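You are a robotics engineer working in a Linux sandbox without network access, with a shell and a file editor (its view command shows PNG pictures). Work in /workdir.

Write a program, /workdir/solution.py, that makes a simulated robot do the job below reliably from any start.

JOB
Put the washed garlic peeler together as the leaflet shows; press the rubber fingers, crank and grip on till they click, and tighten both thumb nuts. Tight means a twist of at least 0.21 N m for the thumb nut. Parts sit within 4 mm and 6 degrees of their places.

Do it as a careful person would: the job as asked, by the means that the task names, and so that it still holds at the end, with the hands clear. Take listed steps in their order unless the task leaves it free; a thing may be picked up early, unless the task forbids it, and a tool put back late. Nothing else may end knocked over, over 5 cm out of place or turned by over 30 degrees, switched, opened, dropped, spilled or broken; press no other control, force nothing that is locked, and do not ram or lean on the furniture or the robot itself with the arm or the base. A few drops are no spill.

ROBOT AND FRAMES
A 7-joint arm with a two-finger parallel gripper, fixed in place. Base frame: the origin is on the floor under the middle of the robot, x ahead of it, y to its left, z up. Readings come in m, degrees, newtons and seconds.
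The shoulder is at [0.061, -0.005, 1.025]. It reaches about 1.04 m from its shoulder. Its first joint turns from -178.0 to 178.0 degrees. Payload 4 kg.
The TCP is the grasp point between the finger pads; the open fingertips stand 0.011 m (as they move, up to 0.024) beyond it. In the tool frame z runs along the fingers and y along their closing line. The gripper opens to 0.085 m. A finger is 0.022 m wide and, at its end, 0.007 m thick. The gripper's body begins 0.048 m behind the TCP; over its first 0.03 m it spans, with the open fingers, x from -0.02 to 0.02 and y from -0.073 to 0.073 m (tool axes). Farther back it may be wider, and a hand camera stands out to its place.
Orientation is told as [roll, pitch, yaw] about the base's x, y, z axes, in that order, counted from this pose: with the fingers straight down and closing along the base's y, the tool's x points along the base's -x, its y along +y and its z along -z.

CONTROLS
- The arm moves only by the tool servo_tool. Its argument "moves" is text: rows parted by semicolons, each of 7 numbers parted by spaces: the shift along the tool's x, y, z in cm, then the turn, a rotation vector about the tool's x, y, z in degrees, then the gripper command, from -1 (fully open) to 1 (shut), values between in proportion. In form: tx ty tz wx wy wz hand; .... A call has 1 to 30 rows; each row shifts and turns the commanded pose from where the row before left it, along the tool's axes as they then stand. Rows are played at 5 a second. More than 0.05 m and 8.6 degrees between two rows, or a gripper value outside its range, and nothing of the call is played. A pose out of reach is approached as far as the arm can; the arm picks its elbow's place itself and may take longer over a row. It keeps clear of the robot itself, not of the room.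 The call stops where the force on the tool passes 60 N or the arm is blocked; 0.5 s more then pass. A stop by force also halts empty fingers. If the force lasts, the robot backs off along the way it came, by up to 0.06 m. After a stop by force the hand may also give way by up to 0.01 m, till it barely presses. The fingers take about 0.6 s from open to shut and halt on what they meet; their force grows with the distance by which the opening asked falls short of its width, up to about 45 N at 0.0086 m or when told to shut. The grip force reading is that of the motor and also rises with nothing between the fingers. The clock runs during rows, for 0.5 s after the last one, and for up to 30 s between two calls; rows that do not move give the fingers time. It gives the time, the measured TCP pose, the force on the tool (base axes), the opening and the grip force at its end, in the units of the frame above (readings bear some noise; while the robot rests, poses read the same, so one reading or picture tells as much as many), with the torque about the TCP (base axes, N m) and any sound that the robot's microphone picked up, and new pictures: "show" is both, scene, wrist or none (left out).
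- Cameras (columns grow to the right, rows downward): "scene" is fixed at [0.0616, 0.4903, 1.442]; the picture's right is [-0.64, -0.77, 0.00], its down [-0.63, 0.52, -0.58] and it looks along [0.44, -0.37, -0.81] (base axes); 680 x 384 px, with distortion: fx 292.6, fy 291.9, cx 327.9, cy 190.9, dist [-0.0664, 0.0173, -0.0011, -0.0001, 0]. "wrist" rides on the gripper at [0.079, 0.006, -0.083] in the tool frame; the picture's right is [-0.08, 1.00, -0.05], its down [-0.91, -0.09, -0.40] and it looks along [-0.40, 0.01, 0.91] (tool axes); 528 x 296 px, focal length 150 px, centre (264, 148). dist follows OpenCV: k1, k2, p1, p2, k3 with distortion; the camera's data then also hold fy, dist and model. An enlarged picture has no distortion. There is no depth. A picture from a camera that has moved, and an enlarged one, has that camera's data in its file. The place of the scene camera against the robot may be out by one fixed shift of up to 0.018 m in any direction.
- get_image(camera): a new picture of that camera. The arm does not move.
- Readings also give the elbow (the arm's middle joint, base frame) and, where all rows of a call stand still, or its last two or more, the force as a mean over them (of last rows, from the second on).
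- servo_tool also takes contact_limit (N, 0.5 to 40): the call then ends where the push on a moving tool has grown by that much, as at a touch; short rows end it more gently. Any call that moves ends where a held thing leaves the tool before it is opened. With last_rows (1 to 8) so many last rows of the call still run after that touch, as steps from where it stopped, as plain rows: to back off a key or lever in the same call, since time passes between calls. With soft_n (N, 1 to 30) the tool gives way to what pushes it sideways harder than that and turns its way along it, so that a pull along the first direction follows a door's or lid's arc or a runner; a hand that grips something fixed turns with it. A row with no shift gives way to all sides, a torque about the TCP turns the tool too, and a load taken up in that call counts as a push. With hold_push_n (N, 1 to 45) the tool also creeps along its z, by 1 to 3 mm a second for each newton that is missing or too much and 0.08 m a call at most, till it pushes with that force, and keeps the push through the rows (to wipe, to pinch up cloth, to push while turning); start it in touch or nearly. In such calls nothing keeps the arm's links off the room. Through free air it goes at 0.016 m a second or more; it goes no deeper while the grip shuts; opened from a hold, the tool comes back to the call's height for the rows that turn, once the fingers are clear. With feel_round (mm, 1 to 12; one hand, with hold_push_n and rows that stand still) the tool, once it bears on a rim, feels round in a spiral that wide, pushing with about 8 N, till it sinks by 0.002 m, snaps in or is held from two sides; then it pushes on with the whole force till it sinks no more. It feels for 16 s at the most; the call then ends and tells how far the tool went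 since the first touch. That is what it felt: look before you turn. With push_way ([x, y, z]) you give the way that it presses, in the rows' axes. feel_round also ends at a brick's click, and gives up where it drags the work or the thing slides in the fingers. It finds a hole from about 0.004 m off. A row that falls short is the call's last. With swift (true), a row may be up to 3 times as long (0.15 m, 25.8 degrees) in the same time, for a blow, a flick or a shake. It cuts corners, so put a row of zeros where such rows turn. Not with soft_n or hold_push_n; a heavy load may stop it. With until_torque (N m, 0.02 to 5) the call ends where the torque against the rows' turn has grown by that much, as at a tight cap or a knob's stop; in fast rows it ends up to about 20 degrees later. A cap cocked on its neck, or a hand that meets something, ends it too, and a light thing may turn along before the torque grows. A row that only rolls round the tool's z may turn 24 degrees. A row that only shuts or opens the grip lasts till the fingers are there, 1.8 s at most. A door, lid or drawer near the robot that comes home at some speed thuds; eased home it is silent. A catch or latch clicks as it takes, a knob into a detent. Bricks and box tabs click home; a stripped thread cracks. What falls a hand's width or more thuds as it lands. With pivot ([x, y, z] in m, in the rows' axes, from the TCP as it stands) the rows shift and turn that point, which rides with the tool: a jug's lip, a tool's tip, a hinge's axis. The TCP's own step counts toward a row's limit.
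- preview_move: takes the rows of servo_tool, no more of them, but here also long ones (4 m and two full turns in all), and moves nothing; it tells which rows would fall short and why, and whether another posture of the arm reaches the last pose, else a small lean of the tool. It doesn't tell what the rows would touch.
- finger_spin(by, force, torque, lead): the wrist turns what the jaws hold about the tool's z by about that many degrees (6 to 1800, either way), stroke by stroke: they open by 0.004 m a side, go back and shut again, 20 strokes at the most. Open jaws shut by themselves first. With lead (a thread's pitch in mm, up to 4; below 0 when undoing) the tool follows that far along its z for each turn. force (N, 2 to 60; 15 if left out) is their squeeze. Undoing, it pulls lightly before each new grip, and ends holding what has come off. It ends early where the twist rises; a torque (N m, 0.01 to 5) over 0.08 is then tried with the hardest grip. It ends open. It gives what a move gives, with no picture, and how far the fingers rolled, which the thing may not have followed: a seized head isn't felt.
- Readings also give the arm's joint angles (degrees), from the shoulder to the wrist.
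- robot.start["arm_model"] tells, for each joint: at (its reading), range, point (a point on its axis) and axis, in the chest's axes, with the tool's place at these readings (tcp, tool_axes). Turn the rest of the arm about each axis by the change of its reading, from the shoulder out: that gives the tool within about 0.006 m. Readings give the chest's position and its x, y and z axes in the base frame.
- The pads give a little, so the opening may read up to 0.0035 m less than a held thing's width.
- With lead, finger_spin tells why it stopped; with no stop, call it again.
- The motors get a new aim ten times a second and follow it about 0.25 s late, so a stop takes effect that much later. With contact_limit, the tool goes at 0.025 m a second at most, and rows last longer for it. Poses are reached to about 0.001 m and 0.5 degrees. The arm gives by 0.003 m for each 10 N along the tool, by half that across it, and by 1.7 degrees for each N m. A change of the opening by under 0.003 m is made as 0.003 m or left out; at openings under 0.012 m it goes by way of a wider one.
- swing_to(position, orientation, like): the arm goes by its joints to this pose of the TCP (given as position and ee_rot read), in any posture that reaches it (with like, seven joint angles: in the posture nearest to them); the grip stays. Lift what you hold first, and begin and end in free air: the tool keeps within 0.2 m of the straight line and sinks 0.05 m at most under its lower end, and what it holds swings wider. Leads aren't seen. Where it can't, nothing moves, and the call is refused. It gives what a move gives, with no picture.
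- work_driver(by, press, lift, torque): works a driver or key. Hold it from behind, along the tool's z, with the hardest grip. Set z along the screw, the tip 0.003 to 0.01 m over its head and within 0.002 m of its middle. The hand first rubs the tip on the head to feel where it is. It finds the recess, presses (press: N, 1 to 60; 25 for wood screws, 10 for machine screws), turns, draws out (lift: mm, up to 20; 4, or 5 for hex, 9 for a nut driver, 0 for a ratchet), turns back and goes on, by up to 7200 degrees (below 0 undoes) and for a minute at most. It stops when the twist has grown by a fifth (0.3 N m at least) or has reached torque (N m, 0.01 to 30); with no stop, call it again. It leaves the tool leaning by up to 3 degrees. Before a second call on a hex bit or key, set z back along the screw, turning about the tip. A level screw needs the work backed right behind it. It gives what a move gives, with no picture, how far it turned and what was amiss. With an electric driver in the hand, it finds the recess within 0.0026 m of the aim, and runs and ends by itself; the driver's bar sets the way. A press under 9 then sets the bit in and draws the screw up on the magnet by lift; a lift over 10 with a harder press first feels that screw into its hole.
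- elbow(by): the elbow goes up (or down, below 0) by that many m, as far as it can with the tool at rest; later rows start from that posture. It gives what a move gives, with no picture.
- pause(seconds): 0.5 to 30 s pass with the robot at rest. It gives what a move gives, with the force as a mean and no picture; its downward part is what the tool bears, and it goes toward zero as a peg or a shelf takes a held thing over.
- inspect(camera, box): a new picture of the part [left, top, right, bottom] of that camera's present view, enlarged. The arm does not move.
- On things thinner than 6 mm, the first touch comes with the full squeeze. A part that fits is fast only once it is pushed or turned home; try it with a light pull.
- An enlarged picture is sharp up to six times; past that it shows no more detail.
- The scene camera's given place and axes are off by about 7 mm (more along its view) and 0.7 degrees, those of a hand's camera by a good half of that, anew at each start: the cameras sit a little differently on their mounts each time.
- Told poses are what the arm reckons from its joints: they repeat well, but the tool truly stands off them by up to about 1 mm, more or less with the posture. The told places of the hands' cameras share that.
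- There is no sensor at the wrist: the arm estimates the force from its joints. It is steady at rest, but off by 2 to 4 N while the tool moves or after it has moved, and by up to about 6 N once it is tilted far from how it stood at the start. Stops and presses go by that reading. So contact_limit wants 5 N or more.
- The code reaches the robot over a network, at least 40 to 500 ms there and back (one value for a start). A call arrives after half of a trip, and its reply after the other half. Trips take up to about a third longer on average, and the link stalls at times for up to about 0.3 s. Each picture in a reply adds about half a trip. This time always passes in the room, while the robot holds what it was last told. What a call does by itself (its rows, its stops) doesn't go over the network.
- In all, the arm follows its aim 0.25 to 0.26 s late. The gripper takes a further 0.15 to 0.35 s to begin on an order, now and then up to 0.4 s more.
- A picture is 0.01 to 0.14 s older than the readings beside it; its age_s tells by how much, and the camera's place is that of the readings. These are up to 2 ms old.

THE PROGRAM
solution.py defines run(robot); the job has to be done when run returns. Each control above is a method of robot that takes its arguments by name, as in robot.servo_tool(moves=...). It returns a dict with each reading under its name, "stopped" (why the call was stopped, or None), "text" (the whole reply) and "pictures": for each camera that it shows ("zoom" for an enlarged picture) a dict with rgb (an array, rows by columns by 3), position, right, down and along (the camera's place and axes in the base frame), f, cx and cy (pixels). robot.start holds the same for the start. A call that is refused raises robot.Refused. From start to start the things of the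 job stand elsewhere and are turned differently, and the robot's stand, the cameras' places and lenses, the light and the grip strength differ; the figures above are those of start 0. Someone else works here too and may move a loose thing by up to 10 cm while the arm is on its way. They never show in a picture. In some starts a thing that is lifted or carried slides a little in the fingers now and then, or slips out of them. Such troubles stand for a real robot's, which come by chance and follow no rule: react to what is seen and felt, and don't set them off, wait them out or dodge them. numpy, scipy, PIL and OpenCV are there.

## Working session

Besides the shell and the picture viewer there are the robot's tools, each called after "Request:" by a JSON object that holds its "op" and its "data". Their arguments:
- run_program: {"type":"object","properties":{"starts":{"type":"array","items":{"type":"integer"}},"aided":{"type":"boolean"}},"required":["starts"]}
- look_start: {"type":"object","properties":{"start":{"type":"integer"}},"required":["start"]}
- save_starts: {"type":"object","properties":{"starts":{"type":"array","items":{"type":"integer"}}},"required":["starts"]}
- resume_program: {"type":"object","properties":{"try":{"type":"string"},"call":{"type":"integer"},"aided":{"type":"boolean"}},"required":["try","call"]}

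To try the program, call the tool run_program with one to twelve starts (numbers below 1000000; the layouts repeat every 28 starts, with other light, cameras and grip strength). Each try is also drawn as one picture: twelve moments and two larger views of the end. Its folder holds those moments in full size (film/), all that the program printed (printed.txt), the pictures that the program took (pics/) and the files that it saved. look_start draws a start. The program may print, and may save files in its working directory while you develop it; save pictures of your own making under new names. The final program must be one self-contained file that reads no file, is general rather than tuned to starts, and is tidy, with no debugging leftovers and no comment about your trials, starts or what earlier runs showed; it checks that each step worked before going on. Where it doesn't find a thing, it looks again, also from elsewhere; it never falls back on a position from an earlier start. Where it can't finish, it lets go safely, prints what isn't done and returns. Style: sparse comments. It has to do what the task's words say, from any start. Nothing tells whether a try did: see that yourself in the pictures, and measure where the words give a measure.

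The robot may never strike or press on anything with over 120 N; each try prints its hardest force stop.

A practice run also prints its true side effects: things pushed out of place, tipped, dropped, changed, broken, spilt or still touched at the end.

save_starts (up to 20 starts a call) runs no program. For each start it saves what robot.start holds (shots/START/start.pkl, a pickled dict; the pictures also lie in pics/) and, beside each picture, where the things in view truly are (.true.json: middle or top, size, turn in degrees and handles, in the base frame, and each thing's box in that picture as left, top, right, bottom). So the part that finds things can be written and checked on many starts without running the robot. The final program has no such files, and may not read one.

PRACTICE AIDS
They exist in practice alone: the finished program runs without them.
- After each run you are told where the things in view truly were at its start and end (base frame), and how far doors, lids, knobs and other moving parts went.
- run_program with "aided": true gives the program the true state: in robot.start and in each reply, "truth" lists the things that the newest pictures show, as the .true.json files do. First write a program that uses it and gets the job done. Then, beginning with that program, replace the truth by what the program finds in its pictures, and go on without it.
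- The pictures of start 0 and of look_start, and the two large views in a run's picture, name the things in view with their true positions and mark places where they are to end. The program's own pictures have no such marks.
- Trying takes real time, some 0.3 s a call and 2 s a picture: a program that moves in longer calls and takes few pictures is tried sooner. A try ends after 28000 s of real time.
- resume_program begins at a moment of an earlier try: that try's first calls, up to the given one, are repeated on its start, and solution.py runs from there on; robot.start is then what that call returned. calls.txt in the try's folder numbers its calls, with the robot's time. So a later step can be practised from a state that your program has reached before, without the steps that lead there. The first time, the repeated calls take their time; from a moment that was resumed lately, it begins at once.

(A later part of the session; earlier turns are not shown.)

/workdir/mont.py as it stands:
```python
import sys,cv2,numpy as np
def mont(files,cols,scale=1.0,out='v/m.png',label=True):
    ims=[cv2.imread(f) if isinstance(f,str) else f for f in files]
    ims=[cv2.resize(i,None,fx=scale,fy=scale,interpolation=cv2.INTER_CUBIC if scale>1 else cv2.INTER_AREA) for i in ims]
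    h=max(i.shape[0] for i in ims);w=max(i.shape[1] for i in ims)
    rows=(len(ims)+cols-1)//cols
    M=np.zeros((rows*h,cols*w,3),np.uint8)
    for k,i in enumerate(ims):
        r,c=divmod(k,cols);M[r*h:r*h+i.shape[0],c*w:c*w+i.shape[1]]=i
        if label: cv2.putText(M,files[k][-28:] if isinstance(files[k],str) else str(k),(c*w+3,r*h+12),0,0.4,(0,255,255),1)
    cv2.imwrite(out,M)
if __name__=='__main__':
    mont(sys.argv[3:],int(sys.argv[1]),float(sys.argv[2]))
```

View /workdir/v/m.png

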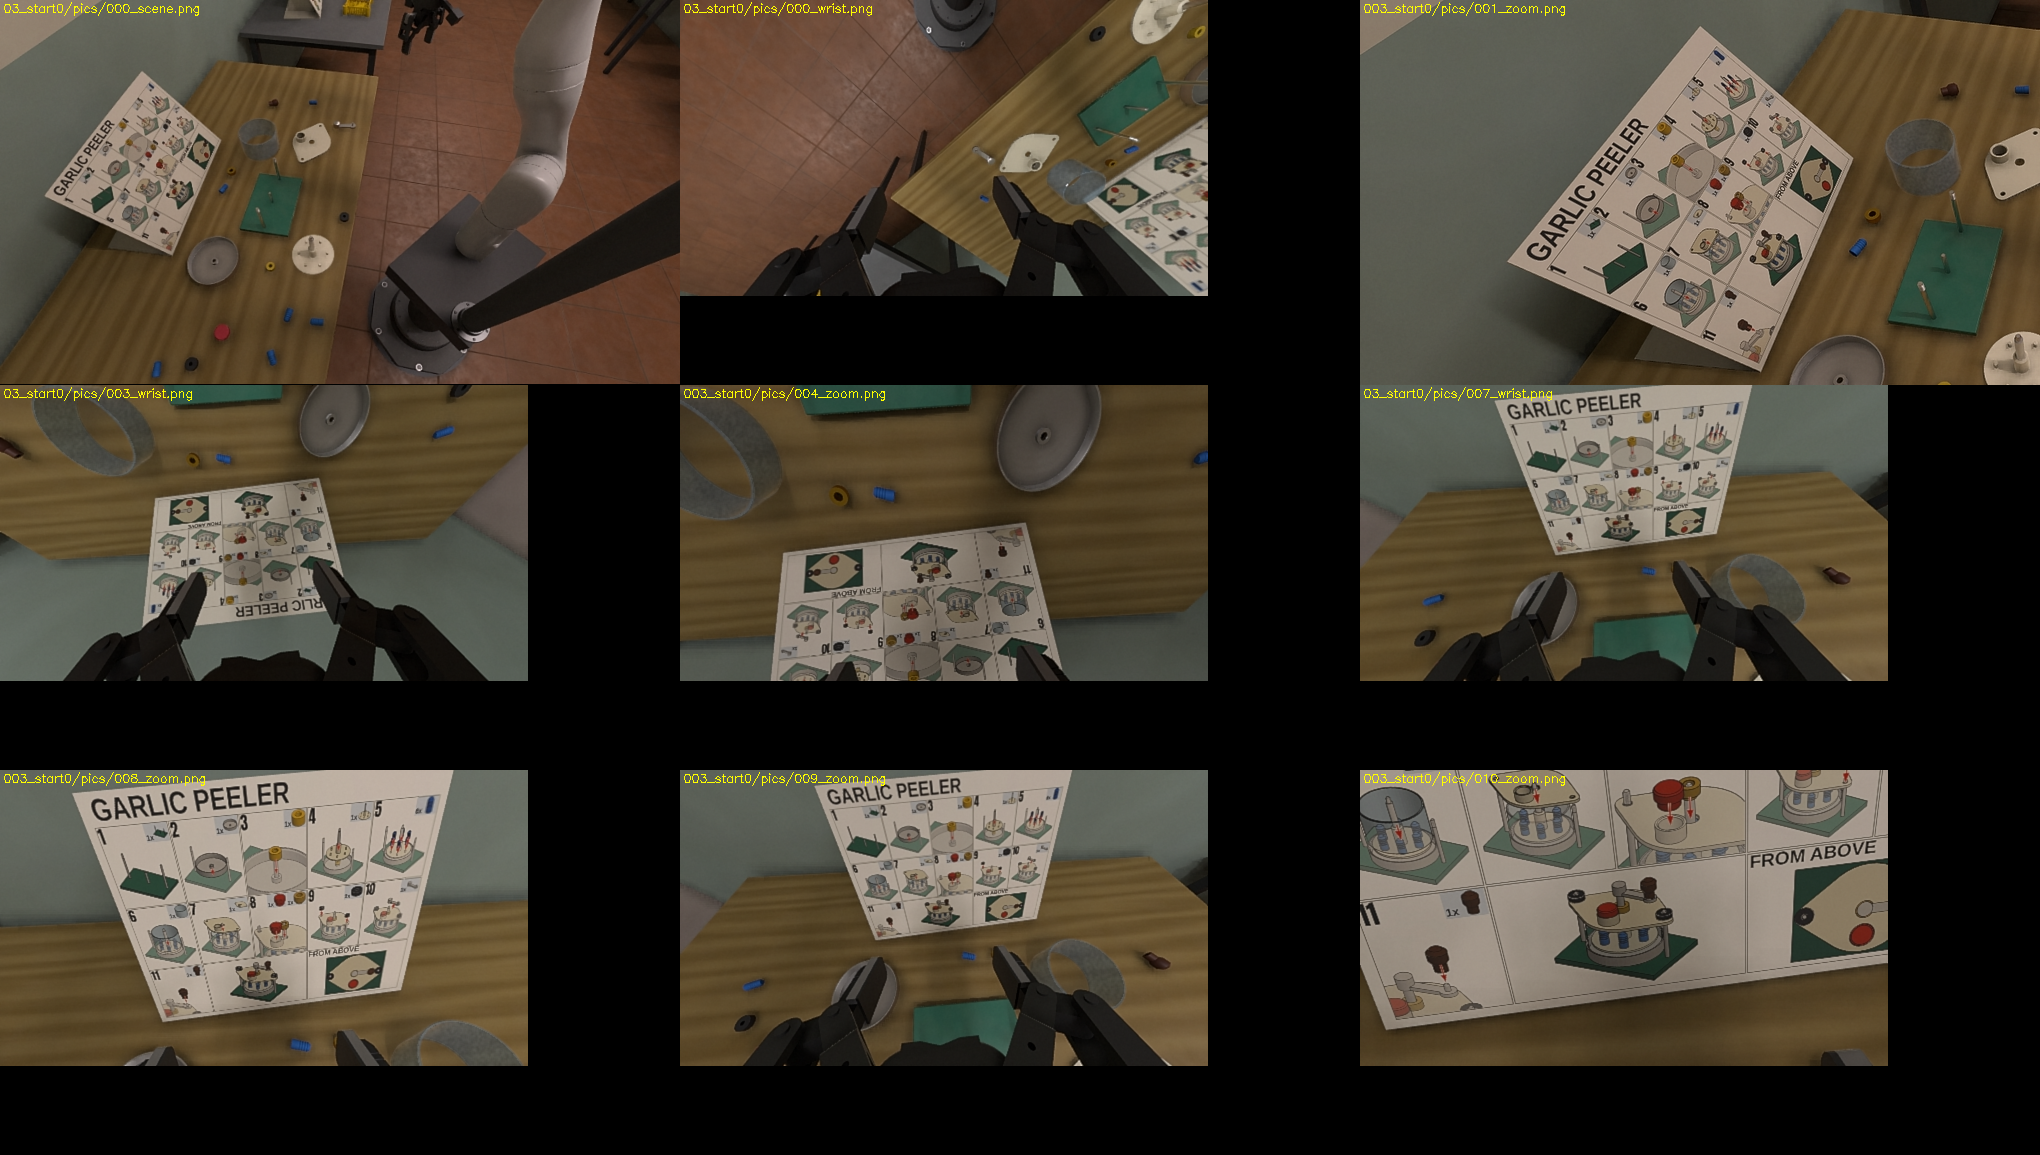

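View /workdir/runs/003_start0/film.png

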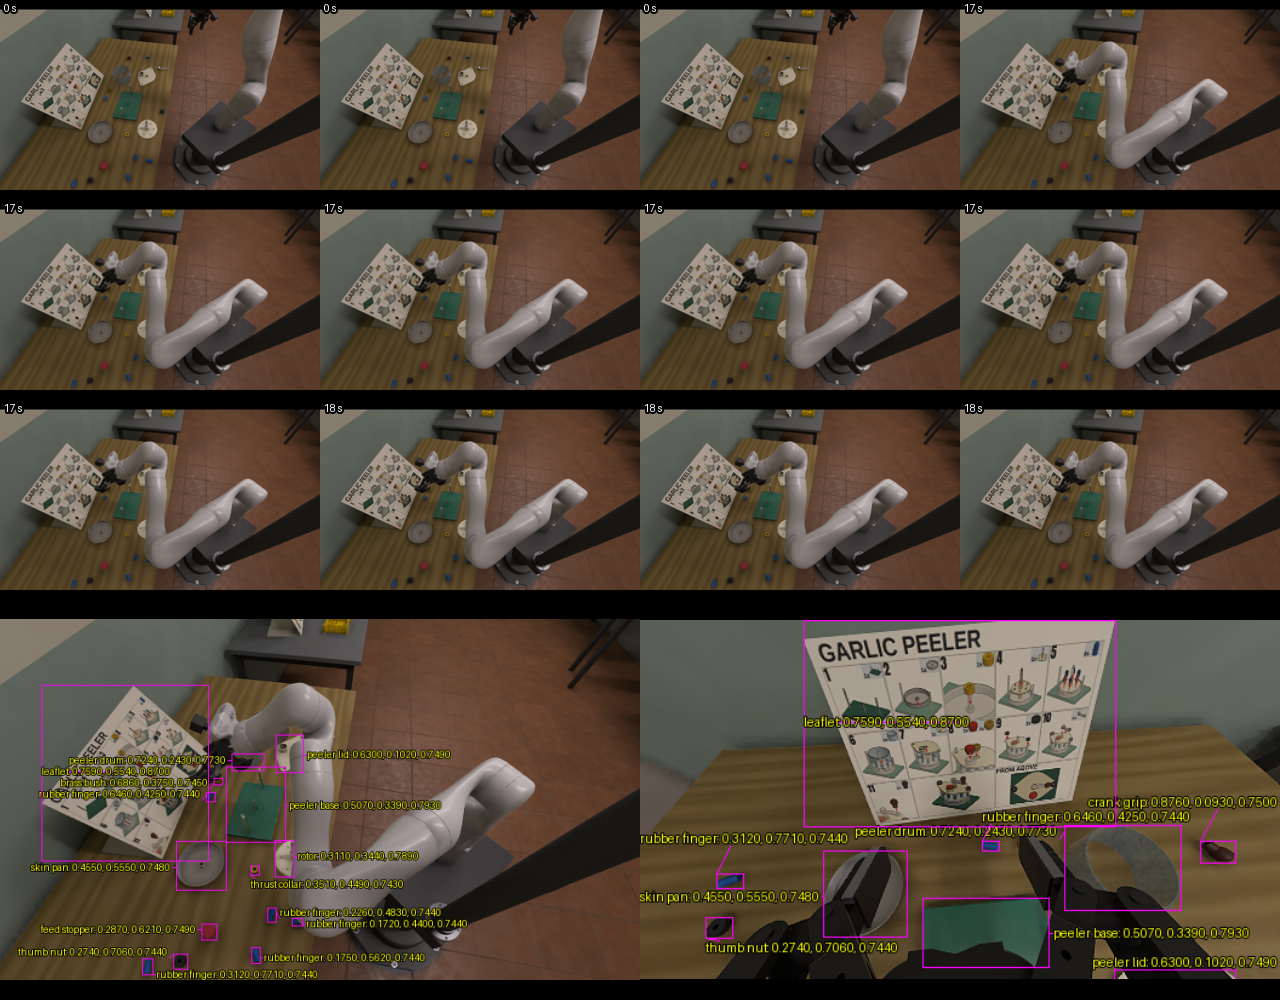

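```bash
cd /workdir; cat > lib0.py <<'E'
import numpy as np, pickle, cv2
from scipy.spatial.transform import Rotation as Ro
R0=np.diag([-1.,1,-1])
def rot_of(e): return Ro.from_euler('xyz',e,degrees=True).as_matrix()@R0
def eul(R): return [float(x) for x in Ro.from_matrix(R@R0.T).as_euler('xyz',degrees=True)]
class Arm:
    def __init__(s,robot):
        s.robot=robot;s.last=robot.start;s.hand=1-2*robot.start['grip_width']/0.085 if 'grip_width' in robot.start else -1
        s.hand=float(np.clip(s.hand,-1,1))
    @property
    def p(s): return np.array(s.last['position'])
    @property
    def R(s): return rot_of(s.last['ee_rot'])
    def rows(s,p,R,hand,step=0.04,ang=8):
        d=np.array(p)-s.p;w=Ro.from_matrix(s.R.T@R).as_rotvec(degrees=True)
        n=int(max(1,np.ceil(np.linalg.norm(d)/step),np.ceil(np.linalg.norm(w)/ang)))
        Rk=s.R;out=[]
        for k in range(n):
            out.append([*(Rk.T@d/n*100),*(w/n),hand]);Rk=Rk@Ro.from_rotvec(w/n,degrees=True).as_matrix()
        return out
    def play(s,rows,**kw):
        for i in range(0,len(rows),30):
            s.last=s.robot.servo_tool(moves='; '.join(' '.join('%.4f'%x for x in r) for r in rows[i:i+30]),**kw)
            if s.last['stopped']: print('STOP',s.last['stopped']);break
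        return s.last
    def go(s,p=None,R=None,hand=None,step=0.04,ang=8,still=0,**kw):
        if hand is not None: s.hand=hand
        return s.play(s.rows(s.p if p is None else p,s.R if R is None else R,s.hand,step,ang)+[[0]*6+[s.hand]]*still,**kw)
def proj(c,P):
    d=np.asarray(P)-c['position'];z=d@c['along']
    return np.stack([c['cx']+c['f']*(d@c['right'])/z,c['cy']+c['f']*(d@c['down'])/z],-1)
def zoom(robot,cam,c,P,rad):
    u=proj(c,P);z=(np.asarray(P)-c['position'])@c['along'];h=max(rad*c['f']/z,10)
    H,W=c['rgb'].shape[:2]
    box=[int(max(0,u[0]-h)),int(max(0,u[1]-h)),int(min(W,u[0]+h)),int(min(H,u[1]+h))]
    return robot.inspect(camera=cam,box=box)
E
cat lib0.py - > solution.py <<'E'
def run(robot):
    a=Arm(robot)
    print(robot.start['truth'] if not isinstance(robot.start['truth'],list) else robot.start['truth'][:2])
    a.last=robot.swing_to(position=[0.60,0.42,0.98],orientation=[0,-75,45]);print(a.last['text'])
    r=robot.get_image(camera='wrist');c=r['pictures']['wrist'];print(r['truth'])
    L=np.array([0.759, 0.554, 0.87]);ex=np.array([.7071,-.7071,0]);ey=np.array([.7071*.45,.7071*.45,.89])
    for j in [0.07,-0.01,-0.09]:
        for i in [-.14,-.07,0,.07,.14]:
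            try: zoom(robot,'wrist',c,L+i*ex+j*ey,0.045)
            except Exception as e: print(e)
E
```

```text
(no output)
```

Request:
{"op": "run_program", "data": {"starts": [0], "aided": true}}

```text
start 0: the program ran to its end; ended at 14 s after 17 calls; force stops 0; side effects: none; picture: runs/004_start0/film.png
truly, at the start (base frame, m): peeler base middle [0.507, 0.339, 0.793], turned -48.0 degrees; skin pan middle [0.455, 0.555, 0.748], turned -112.0 degrees; thrust collar middle [0.351, 0.449, 0.743], turned 113.0 degrees; rotor middle [0.311, 0.344, 0.789], turned -70.0 degrees; peeler drum middle [0.724, 0.243, 0.773], turned 131.0 degrees; peeler lid middle [0.63, 0.102, 0.749], turned 121.0 degrees; brass bush middle [0.686, 0.375, 0.745], turned -141.0 degrees; feed stopper middle [0.287, 0.621, 0.749], turned -111.0 degrees; rubber finger middle [0.787, -0.025, 0.744], turned 142.0 degrees; rubber finger middle [0.172, 0.44, 0.744], turned 137.0 degrees; rubber finger middle [0.175, 0.562, 0.744], turned -106.0 degrees; rubber finger middle [0.226, 0.483, 0.744], turned -146.0 degrees; rubber finger middle [0.312, 0.771, 0.744], turned 57.0 degrees; rubber finger middle [0.646, 0.425, 0.744], turned 24.0 degrees; thumb nut middle [0.339, 0.211, 0.744], turned -86.0 degrees; thumb nut middle [0.274, 0.706, 0.744], turned 137.0 degrees
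truly, at the end (base frame, m): peeler base middle [0.507, 0.339, 0.793], turned -48.0 degrees; skin pan middle [0.455, 0.555, 0.748], turned -112.0 degrees; thrust collar middle [0.351, 0.449, 0.743], turned 113.0 degrees; rotor middle [0.311, 0.344, 0.789], turned -70.0 degrees; peeler drum middle [0.724, 0.243, 0.773], turned 131.0 degrees; peeler lid middle [0.63, 0.102, 0.749], turned 121.0 degrees; brass bush middle [0.686, 0.375, 0.745], turned -141.0 degrees; feed stopper middle [0.287, 0.621, 0.749], turned -111.0 degrees; rubber finger middle [0.172, 0.44, 0.744], turned 137.0 degrees; rubber finger middle [0.175, 0.562, 0.744], turned -106.0 degrees; rubber finger middle [0.226, 0.483, 0.744], turned -146.0 degrees; rubber finger middle [0.312, 0.771, 0.744], turned 57.0 degrees; rubber finger middle [0.646, 0.425, 0.744], turned 24.0 degrees; thumb nut middle [0.339, 0.211, 0.744], turned -86.0 degrees; thumb nut middle [0.274, 0.706, 0.744], turned 137.0 degrees; crank grip middle [0.876, 0.093, 0.75], turned 72.0 degrees
int angles: [67.8, 50.9, 53.4, 119.1, -155.1, 66.3, -46.6]
elbow: [0.192, 0.3018, 1.2862]
chest position: [0.0001, 0.0, 1.0248]
chest axes: [[1.0, 0.0, 0.0], [0.0, 1.0, 0.0], [0.0, 0.0, 1.0]]
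[{'name': 'peeler base', 'centre': [0.507, 0.339, 0.793], 'size': [0.195, 0.136, 0.112], 'yaw': -48.0, 'tilt': 0, 'foot_top_z': [0.737, 0.849]}, {'name': 'skin pan', 'centre': [0.455, 0.555, 0.748], 'size': [0.13, 0.13, 0.021], 'yaw': -112.0, 'tilt': 0, 'foot_top_z': [0.737, 0.758]}, {'name': 'thrust collar', 'centre': [0.351, 0.449, 0.743], 'size': [0.021, 0.021, 0.012], 'yaw': 113.0, 'tilt': 0, 'foot_top_z': [0.737, 0.749]}, {'name': 'rotor', 'centre': [0.311, 0.344, 0.789], 'size': [0.109, 0.107, 0.104], 'yaw': -70.0, 'tilt': 0, 'foot_top_z': [0.737, 0.841]}, {'name': 'peeler drum', 'centre': [0.724, 0.243, 0.773], 'size': [0.121, 0.121, 0.073], 'yaw': 131.0, 'tilt': 0, 'foot_top_z': [0.737, 0.81]}, {'name': 'peeler lid', 'centre': [0.63, 0.102, 0.749], 'size': [0.191, 0.129, 0.023], 'yaw': 121.0, 'tilt': 0, 'foot_top_z': [0.737, 0.76]}, {'name': 'brass bush', 'centre': [0.686, 0.375, 0.745], 'size': [0.025, 0.025, 0.017], 'yaw': -141.0, 'tilt': 0, 'foot_top_z': [0.737, 0.753]}, {'name': 'feed stopper', 'centre': [0.287, 0.621, 0.749], 'size': [0.033, 0.033, 0.023], 'yaw': -111.0, 'tilt': 0, 'foot_top_z': [0.737, 0.76]}, {'name': 'rubber finger', 'centre': [0.787, -0.025, 0.744], 'size': [0.016, 0.015, 0.029], 'yaw': 142.0, 'tilt': 90, 'foot_top_z': [0.737, 0.752]}, {'name': 'rubber finger', 'centre': [0.172, 0.44, 0.744], 'size': [0.016, 0.015, 0.029], 'yaw': 137.0, 'tilt': 90, 'foot_top_z': [0.737, 0.752]}, {'name': 'rubber finger', 'centre': [0.175, 0.562, 0.744], 'size': [0.016, 0.015, 0.029], 'yaw': -106.0, 'tilt': 90, 'foot_top_z': [0.737, 0.752]}, {'name': 'rubber finger', 'centre': [0.226, 0.483, 0.744], 'size': [0.016, 0.015, 0.029], 'yaw': -146.0, 'tilt': 90, 'foot_top_z': [0.737, 0.752]}, {'name': 'rubber finger', 'centre': [0.312, 0.771, 0.744], 'size': [0.016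, 0.015, 0.029], 'yaw': 57.0, 'tilt': 90, 'foot_top_z': [0.737, 0.752]}, {'name': 'rubber finger', 'centre': [0.646, 0.425, 0.744], 'size': [0.016, 0.015, 0.029], 'yaw': 24.0, 'tilt': 90, 'foot_top_z': [0.737, 0.752]}, {'name': 'thumb nut', 'centre': [0.339, 0.211, 0.744], 'size': [0.027, 0.027, 0.014], 'yaw': -86.0, 'tilt': 0, 'foot_top_z': [0.737, 0.751]}, {'name': 'thumb nut', 'centre': [0.274, 0.706, 0.744], 'size': [0.027, 0.027, 0.014], 'yaw': 137.0, 'tilt': 0, 'foot_top_z': [0.737, 0.751]}]
```

```bash
cd /workdir; d=$(ls -d runs/* | tail -1); cat $d/printed.txt; python3 mont.py 3 1.25 $d/pics/*zoom.png
```

```text
[{'name': 'peeler base', 'centre': [0.507, 0.339, 0.793], 'size': [0.195, 0.136, 0.112], 'yaw': -48.0, 'tilt': 0, 'foot_top_z': [0.737, 0.849]}, {'name': 'skin pan', 'centre': [0.455, 0.555, 0.748], 'size': [0.13, 0.13, 0.021], 'yaw': -112.0, 'tilt': 0, 'foot_top_z': [0.737, 0.758]}]
time: 7.7
position: [0.6001, 0.4201, 0.9798]
ee_rot: [0.1, -75.2, 44.8]
force: [-1.3, -3.0, 1.9]
wrist_torque: [0.28, 0.61, 0.24]
grip_width: 0.0851
grasp_force: 0.0
joint angles: [67.8, 50.9, 53.4, 119.1, -155.1, 66.3, -46.6]
elbow: [0.192, 0.3018, 1.2862]
chest position: [0.0001, 0.0, 1.0248]
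chest axes: [[1.0, 0.0, 0.0], [0.0, 1.0, 0.0], [0.0, 0.0, 1.0]]
[{'name': 'peeler base', 'centre': [0.507, 0.339, 0.793], 'size': [0.195, 0.136, 0.112], 'yaw': -48.0, 'tilt': 0, 'foot_top_z': [0.737, 0.849]}, {'name': 'skin pan', 'centre': [0.455, 0.555, 0.748], 'size': [0.13, 0.13, 0.021], 'yaw': -112.0, 'tilt': 0, 'foot_top_z': [0.737, 0.758]}, {'name': 'thrust collar', 'centre': [0.351, 0.449, 0.743], 'size': [0.021, 0.021, 0.012], 'yaw': 113.0, 'tilt': 0, 'foot_top_z': [0.737, 0.749]}, {'name': 'rotor', 'centre': [0.311, 0.344, 0.789], 'size': [0.109, 0.107, 0.104], 'yaw': -70.0, 'tilt': 0, 'foot_top_z': [0.737, 0.841]}, {'name': 'peeler drum', 'centre': [0.724, 0.243, 0.773], 'size': [0.121, 0.121, 0.073], 'yaw': 131.0, 'tilt': 0, 'foot_top_z': [0.737, 0.81]}, {'name': 'peeler lid', 'centre': [0.63, 0.102, 0.749], 'size': [0.191, 0.129, 0.023], 'yaw': 121.0, 'tilt': 0, 'foot_top_z': [0.737, 0.76]}, {'name': 'brass bush', 'centre': [0.686, 0.375, 0.745], 'size': [0.025, 0.025, 0.017], 'yaw': -141.0, 'tilt': 0, 'foot_top_z': [0.737, 0.753]}, {'name': 'feed stopper', 'centre': [0.287, 0.621, 0.749], 'size': [0.033, 0.033, 0.023], 'yaw': -111.0, 'tilt': 0, 'foot_top_z': [0.737, 0.76]}, {'name': 'rubber finger', 'centre': [0.787, -0.025, 0.744], 'size': [0.016, 0.015, 0.029], 'yaw': 142.0, 'tilt': 90, 'foot_top_z': [0.737, 0.752]}, {'name': 'rubber finger', 'centre': [0.172, 0.44, 0.744], 'size': [0.016, 0.015, 0.029], 'yaw': 137.0, 'tilt': 90, 'foot_top_z': [0.737, 0.752]}, {'name': 'rubber finger', 'centre': [0.175, 0.562, 0.744], 'size': [0.016, 0.015, 0.029], 'yaw': -106.0, 'tilt': 90, 'foot_top_z': [0.737, 0.752]}, {'name': 'rubber finger', 'centre': [0.226, 0.483, 0.744], 'size': [0.016, 0.015, 0.029], 'yaw': -146.0, 'tilt': 90, 'foot_top_z': [0.737, 0.752]}, {'name':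 'rubber finger', 'centre': [0.312, 0.771, 0.744], 'size': [0.016, 0.015, 0.029], 'yaw': 57.0, 'tilt': 90, 'foot_top_z': [0.737, 0.752]}, {'name': 'rubber finger', 'centre': [0.646, 0.425, 0.744], 'size': [0.016, 0.015, 0.029], 'yaw': 24.0, 'tilt': 90, 'foot_top_z': [0.737, 0.752]}, {'name': 'thumb nut', 'centre': [0.339, 0.211, 0.744], 'size': [0.027, 0.027, 0.014], 'yaw': -86.0, 'tilt': 0, 'foot_top_z': [0.737, 0.751]}, {'name': 'thumb nut', 'centre': [0.274, 0.706, 0.744], 'size': [0.027, 0.027, 0.014], 'yaw': 137.0, 'tilt': 0, 'foot_top_z': [0.737, 0.751]}]
```

View /workdir/v/m.png

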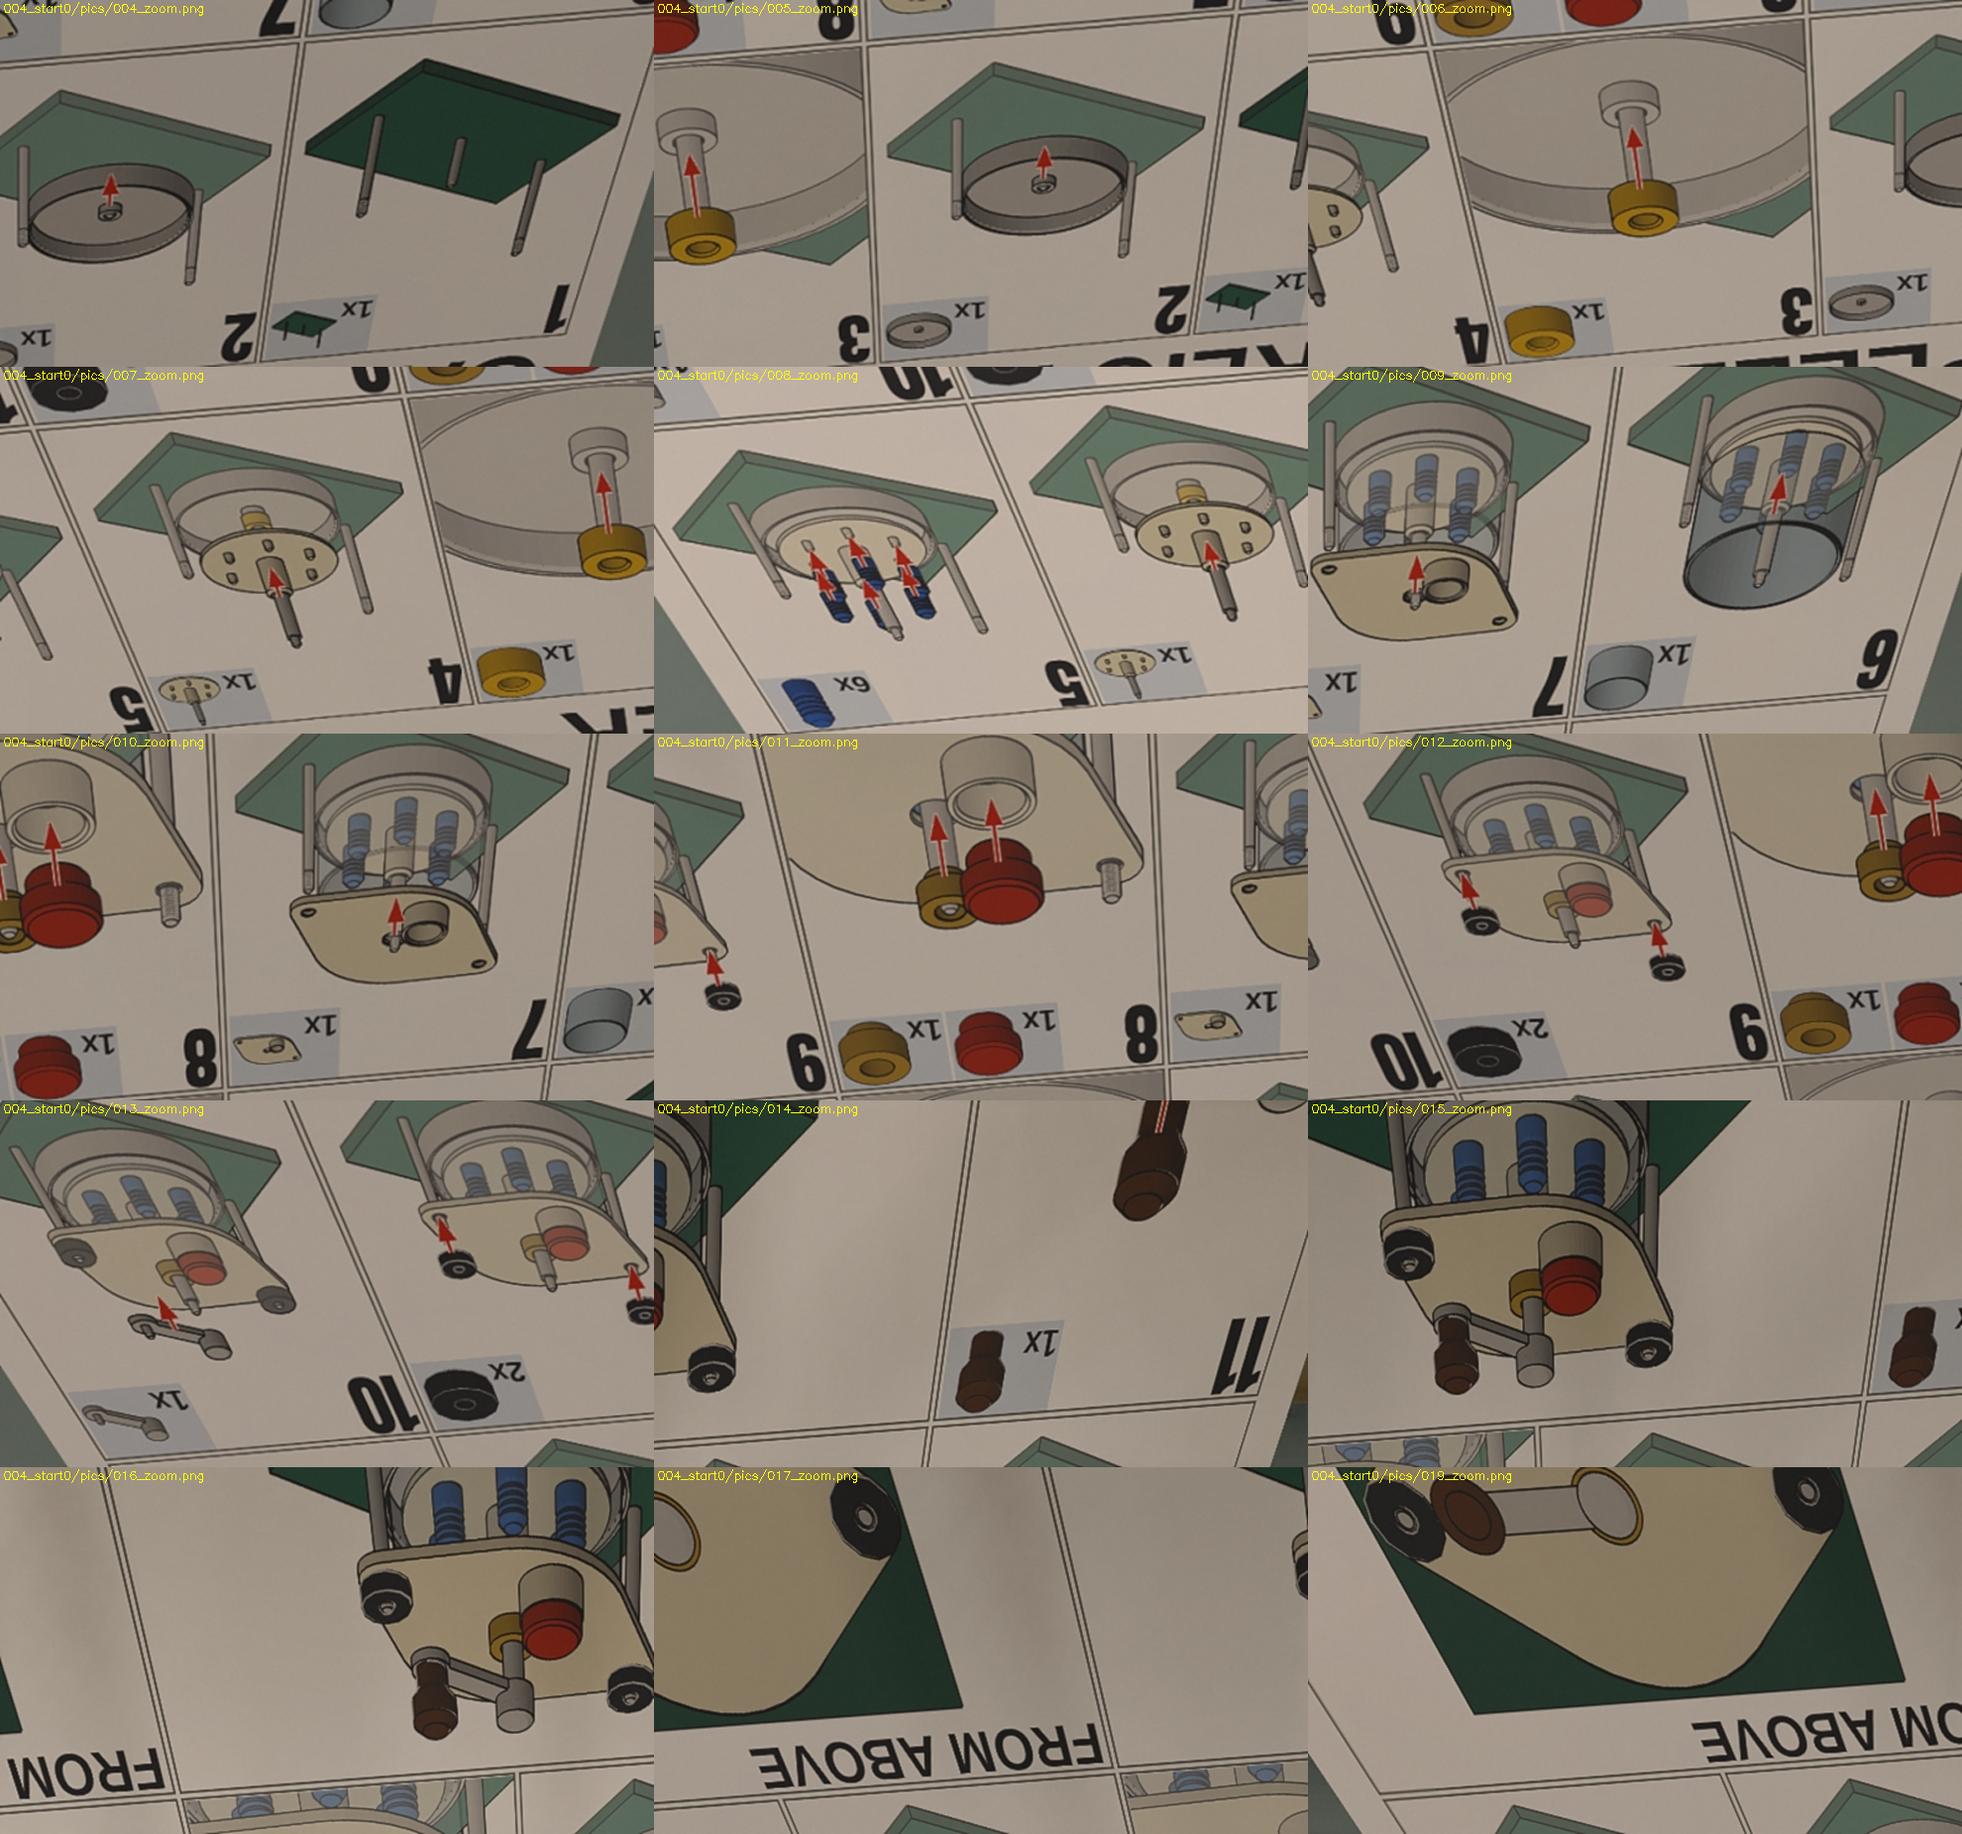

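```bash
cd /workdir; cat lib0.py - > solution.py <<'E'
def run(robot):
    a=Arm(robot)
    T={t['name']:t for t in robot.start['truth']}
    items=[('crank',[0.61,-0.02,0.745],0.05),('grip',[0.876,0.093,0.75],0.035),('lid',T['peeler lid']['centre'],0.1),('drum',T['peeler drum']['centre'],0.08),('bush',T['brass bush']['centre'],0.025),('finger',[0.646, 0.425, 0.744],0.025),('base',T['peeler base']['centre'],0.11),('nut',[0.339, 0.211, 0.744],0.025),('rotor',T['rotor']['centre'],0.07),('collar',T['thrust collar']['centre'],0.025),('pan',T['skin pan']['centre'],0.08),('stopper',T['feed stopper']['centre'],0.025),('finger',[0.226, 0.483, 0.744],0.025)]
    seen={}
    for n,P,rad in items:
        P=np.array(P);az=np.degrees(np.arctan2(P[1],P[0]-.06))
        for e,d in [([0,0,az],0.12 if n not in('base','rotor') else 0.12),([0,-50,az],0.2)]:
            if n in('bush','finger') and P[0]>.6 and e[1]==0: e=[0,0,az-40]
            R=rot_of(e)
            p=P-R[:,2]*d
            a.go(p=[*a.p[:2],max(a.p[2],0.93)])
            a.go(p=[*p[:2],max(p[2],0.93)],R=R)
            r=a.go(p=p,R=R,show='wrist',still=1)
            print(n,np.round(a.p-p,4),r['ee_rot'],e,r['joint angles'])
            for t in r['truth']: seen[t['name']]=t
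            zoom(robot,'wrist',r['pictures']['wrist'],P,rad)
    for n in seen:
        if n not in T: print(seen[n])
E
```

```text
(no output)
```

Request:
{"op": "run_program", "data": {"starts": [0], "aided": true}}

```text
start 0: the program ran to its end; ended at 162 s after 104 calls; force stops 0; side effects: none; picture: runs/005_start0/film.png
truly, at the start (base frame, m): peeler base middle [0.507, 0.339, 0.793], turned -48.0 degrees; skin pan middle [0.455, 0.555, 0.748], turned -112.0 degrees; thrust collar middle [0.351, 0.449, 0.743], turned 113.0 degrees; rotor middle [0.311, 0.344, 0.789], turned -70.0 degrees; peeler drum middle [0.724, 0.243, 0.773], turned 131.0 degrees; peeler lid middle [0.63, 0.102, 0.749], turned 121.0 degrees; brass bush middle [0.686, 0.375, 0.745], turned -141.0 degrees; feed stopper middle [0.287, 0.621, 0.749], turned -111.0 degrees; rubber finger middle [0.787, -0.025, 0.744], turned 142.0 degrees; rubber finger middle [0.172, 0.44, 0.744], turned 137.0 degrees; rubber finger middle [0.175, 0.562, 0.744], turned -106.0 degrees; rubber finger middle [0.226, 0.483, 0.744], turned -146.0 degrees; rubber finger middle [0.312, 0.771, 0.744], turned 57.0 degrees; rubber finger middle [0.646, 0.425, 0.744], turned 24.0 degrees; thumb nut middle [0.339, 0.211, 0.744], turned -86.0 degrees; thumb nut middle [0.274, 0.706, 0.744], turned 137.0 degrees
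truly, at the end (base frame, m): peeler base middle [0.507, 0.339, 0.793], turned -48.0 degrees; skin pan middle [0.455, 0.555, 0.748], turned -112.0 degrees; thrust collar middle [0.351, 0.449, 0.743], turned 113.0 degrees; rotor middle [0.311, 0.344, 0.789], turned -70.0 degrees; peeler drum middle [0.724, 0.243, 0.773], turned 131.0 degrees; peeler lid middle [0.63, 0.102, 0.749], turned 121.0 degrees; brass bush middle [0.686, 0.375, 0.745], turned -141.0 degrees; feed stopper middle [0.287, 0.621, 0.749], turned -111.0 degrees; rubber finger middle [0.787, -0.025, 0.744], turned 142.0 degrees; rubber finger middle [0.172, 0.44, 0.744], turned 137.0 degrees; rubber finger middle [0.175, 0.562, 0.744], turned -106.0 degrees; rubber finger middle [0.226, 0.483, 0.744], turned -146.0 degrees; rubber finger middle [0.312, 0.771, 0.744], turned 57.0 degrees; rubber finger middle [0.646, 0.425, 0.744], turned 24.0 degrees; thumb nut middle [0.339, 0.211, 0.744], turned -86.0 degrees; thumb nut middle [0.274, 0.706, 0.744], turned 137.0 degrees
28.5, -48.4, -54.4, -108.7]
bush [-0.0052 -0.0074  0.0313] [0.6, -1.6, -8.4] [0, 0, np.float64(-9.07664001553108)] [30.7, 76.4, -68.5, 1.9, -111.3, -101.3, -40.8]
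bush [0.0002 0.0003 0.0007] [-0.3, -50.1, 31.2] [0, -50, np.float64(30.92335998446892)] [-13.9, 66.0, -74.9, 125.3, -46.0, -62.6, -101.2]
finger [-0.0022 -0.0012 -0.0003] [0.3, -0.1, -4.1] [0, 0, np.float64(-4.048276086849079)] [36.0, 79.2, -81.3, 1.7, -99.2, -100.2, -41.9]
finger [-0.0005  0.0007 -0.0006] [0.4, -50.0, 35.5] [0, -50, np.float64(35.95172391315092)] [-10.1, 72.8, -81.5, 126.4, -46.5, -69.9, -95.8]
base [ 0.001  -0.0005 -0.0005] [-0.2, 0.0, 37.3] [0, 0, np.float64(37.176289268114736)] [6.6, 66.7, -85.7, 71.3, -113.2, -93.7, -40.5]
base [0.012  0.0083 0.0087] [0.2, -45.6, 36.9] [0, -50, np.float64(37.176289268114736)] [-20.3, 41.6, -85.9, 144.9, -61.7, -53.4, -113.0]
nut [-0.0003 -0.0009  0.0001] [-0.4, 0.2, 37.1] [0, 0, np.float64(37.0992105761602)] [-11.6, 50.3, -80.7, 118.3, -123.5, -66.1, -58.8]
nut [0.0611 0.046  0.0588] [-0.2, -24.6, 37.0] [0, -50, np.float64(37.0992105761602)] [-52.7, 29.3, -116.7, 144.9, -118.2, -41.9, -70.8]
rotor [ 0.0004 -0.0002  0.001 ] [0.1, -0.1, 53.5] [0, 0, np.float64(53.88359664241785)] [11.7, 44.9, -71.5, 101.1, -134.2, -69.0, -42.9]
rotor [0.0335 0.0451 0.0143] [-0.1, -31.9, 53.8] [0, -50, np.float64(53.88359664241785)] [-37.1, 13.8, -99.7, 144.7, -105.8, -17.0, -73.9]
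collar [ 0.0011 -0.0004  0.0008] [-0.2, -0.2, 57.1] [0, 0, np.float64(57.05244895879212)] [27.8, 54.5, -58.9, 81.8, -132.1, -70.5, -34.8]
collar [0.0115 0.0199 0.0582] [0.1, -42.9, 56.8] [0, -50, np.float64(57.05244895879212)] [-2.8, 35.3, -85.1, 145.2, -65.0, -45.8, -112.7]
pan [ 0.0011 -0.0003  0.    ] [0.2, -0.1, 54.6] [0, 0, np.float64(54.56009648088631)] [40.9, 71.3, -64.5, 35.7, -121.4, -91.1, -18.1]
pan [-0.0004  0.0001 -0.0001] [0.0, -50.0, 54.5] [0, -50, np.float64(54.56009648088631)] [10.8, 55.7, -66.9, 134.1, -41.8, -58.5, -116.3]
stopper [-0.0005 -0.0005 -0.0005] [-0.1, 0.1, 69.6] [0, 0, np.float64(69.9206479123829)] [53.1, 69.0, -64.4, 44.3, -122.5, -88.7, -22.6]
stopper [-0.0006  0.0002 -0.0004] [0.1, -50.2, 69.9] [0, -50, np.float64(69.9206479123829)] [25.8, 55.0, -67.2, 137.8, -40.5, -60.8, -119.1]
finger [-0.0005  0.0005 -0.0003] [-0.1, 0.0, 71.1] [0, 0, np.float64(71.03290753577045)] [37.9, 55.9, -65.9, 87.1, -127.3, -72.0, -40.3]
finger [0.01   0.0287 0.0564] [0.0, -39.8, 70.9] [0, -50, np.float64(71.03290753577045)] [7.2, 29.1, -84.9, 144.7, -70.3, -37.2, -109.0]
```

```bash
cd /workdir; d=$(ls -d runs/* | tail -1); cat $d/printed.txt; python3 mont.py 4 0.95 $d/pics/*zoom.png
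```

```text
crank [ 0.0001  0.0005 -0.0013] [-0.3, 0.0, -2.3] [0, 0, np.float64(-2.0825652797308845)] [18.7, 46.0, 38.2, 80.3, -29.4, 63.7, -158.3]
crank [ 0.0182 -0.0011  0.0557] [0.0, -44.2, -2.3] [0, -50, np.float64(-2.0825652797308845)] [-49.6, 19.0, -57.5, 145.0, -39.9, -27.5, -138.1]
grip [-0.0719 -0.0183  0.0577] [-0.4, -8.2, 5.1] [0, 0, np.float64(6.501978510989742)] [4.8, 72.9, -45.8, 4.3, -134.3, -96.0, -2.8]
grip [ 0.001  -0.0002 -0.0005] [0.0, -50.0, 6.3] [0, -50, np.float64(6.501978510989742)] [-23.2, 50.9, -46.6, 108.0, -46.6, -34.3, -113.4]
lid [-0.0003 -0.0009 -0.0002] [0.0, -0.1, 10.4] [0, 0, np.float64(10.145544433896337)] [-13.0, 55.3, -51.0, 70.7, -137.9, -72.5, -27.0]
lid [0.0075 0.0024 0.0501] [0.2, -47.1, 9.7] [0, -50, np.float64(10.145544433896337)] [-44.4, 42.6, -82.7, 144.8, -57.5, -55.3, -116.1]
drum [0.0011 0.0007 0.0009] [-0.2, 0.6, 20.4] [0, 0, np.float64(20.10079947523107)] [18.0, 75.6, -64.9, 6.8, -116.4, -102.0, -3.8]
drum [-0.      0.0004 -0.0003] [-0.3, -50.0, 20.5] [0, -50, np.float64(20.10079947523107)] [-25.0, 54.1, -70.5, 128.5, -48.4, -54.4, -108.7]
bush [-0.0052 -0.0074  0.0313] [0.6, -1.6, -8.4] [0, 0, np.float64(-9.07664001553108)] [30.7, 76.4, -68.5, 1.9, -111.3, -101.3, -40.8]
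bush [0.0002 0.0003 0.0007] [-0.3, -50.1, 31.2] [0, -50, np.float64(30.92335998446892)] [-13.9, 66.0, -74.9, 125.3, -46.0, -62.6, -101.2]
finger [-0.0022 -0.0012 -0.0003] [0.3, -0.1, -4.1] [0, 0, np.float64(-4.048276086849079)] [36.0, 79.2, -81.3, 1.7, -99.2, -100.2, -41.9]
finger [-0.0005  0.0007 -0.0006] [0.4, -50.0, 35.5] [0, -50, np.float64(35.95172391315092)] [-10.1, 72.8, -81.5, 126.4, -46.5, -69.9, -95.8]
base [ 0.001  -0.0005 -0.0005] [-0.2, 0.0, 37.3] [0, 0, np.float64(37.176289268114736)] [6.6, 66.7, -85.7, 71.3, -113.2, -93.7, -40.5]
base [0.012  0.0083 0.0087] [0.2, -45.6, 36.9] [0, -50, np.float64(37.176289268114736)] [-20.3, 41.6, -85.9, 144.9, -61.7, -53.4, -113.0]
nut [-0.0003 -0.0009  0.0001] [-0.4, 0.2, 37.1] [0, 0, np.float64(37.0992105761602)] [-11.6, 50.3, -80.7, 118.3, -123.5, -66.1, -58.8]
nut [0.0611 0.046  0.0588] [-0.2, -24.6, 37.0] [0, -50, np.float64(37.0992105761602)] [-52.7, 29.3, -116.7, 144.9, -118.2, -41.9, -70.8]
rotor [ 0.0004 -0.0002  0.001 ] [0.1, -0.1, 53.5] [0, 0, np.float64(53.88359664241785)] [11.7, 44.9, -71.5, 101.1, -134.2, -69.0, -42.9]
rotor [0.0335 0.0451 0.0143] [-0.1, -31.9, 53.8] [0, -50, np.float64(53.88359664241785)] [-37.1, 13.8, -99.7, 144.7, -105.8, -17.0, -73.9]
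collar [ 0.0011 -0.0004  0.0008] [-0.2, -0.2, 57.1] [0, 0, np.float64(57.05244895879212)] [27.8, 54.5, -58.9, 81.8, -132.1, -70.5, -34.8]
collar [0.0115 0.0199 0.0582] [0.1, -42.9, 56.8] [0, -50, np.float64(57.05244895879212)] [-2.8, 35.3, -85.1, 145.2, -65.0, -45.8, -112.7]
pan [ 0.0011 -0.0003  0.    ] [0.2, -0.1, 54.6] [0, 0, np.float64(54.56009648088631)] [40.9, 71.3, -64.5, 35.7, -121.4, -91.1, -18.1]
pan [-0.0004  0.0001 -0.0001] [0.0, -50.0, 54.5] [0, -50, np.float64(54.56009648088631)] [10.8, 55.7, -66.9, 134.1, -41.8, -58.5, -116.3]
stopper [-0.0005 -0.0005 -0.0005] [-0.1, 0.1, 69.6] [0, 0, np.float64(69.9206479123829)] [53.1, 69.0, -64.4, 44.3, -122.5, -88.7, -22.6]
stopper [-0.0006  0.0002 -0.0004] [0.1, -50.2, 69.9] [0, -50, np.float64(69.9206479123829)] [25.8, 55.0, -67.2, 137.8, -40.5, -60.8, -119.1]
finger [-0.0005  0.0005 -0.0003] [-0.1, 0.0, 71.1] [0, 0, np.float64(71.03290753577045)] [37.9, 55.9, -65.9, 87.1, -127.3, -72.0, -40.3]
finger [0.01   0.0287 0.0564] [0.0, -39.8, 70.9] [0, -50, np.float64(71.03290753577045)] [7.2, 29.1, -84.9, 144.7, -70.3, -37.2, -109.0]
```

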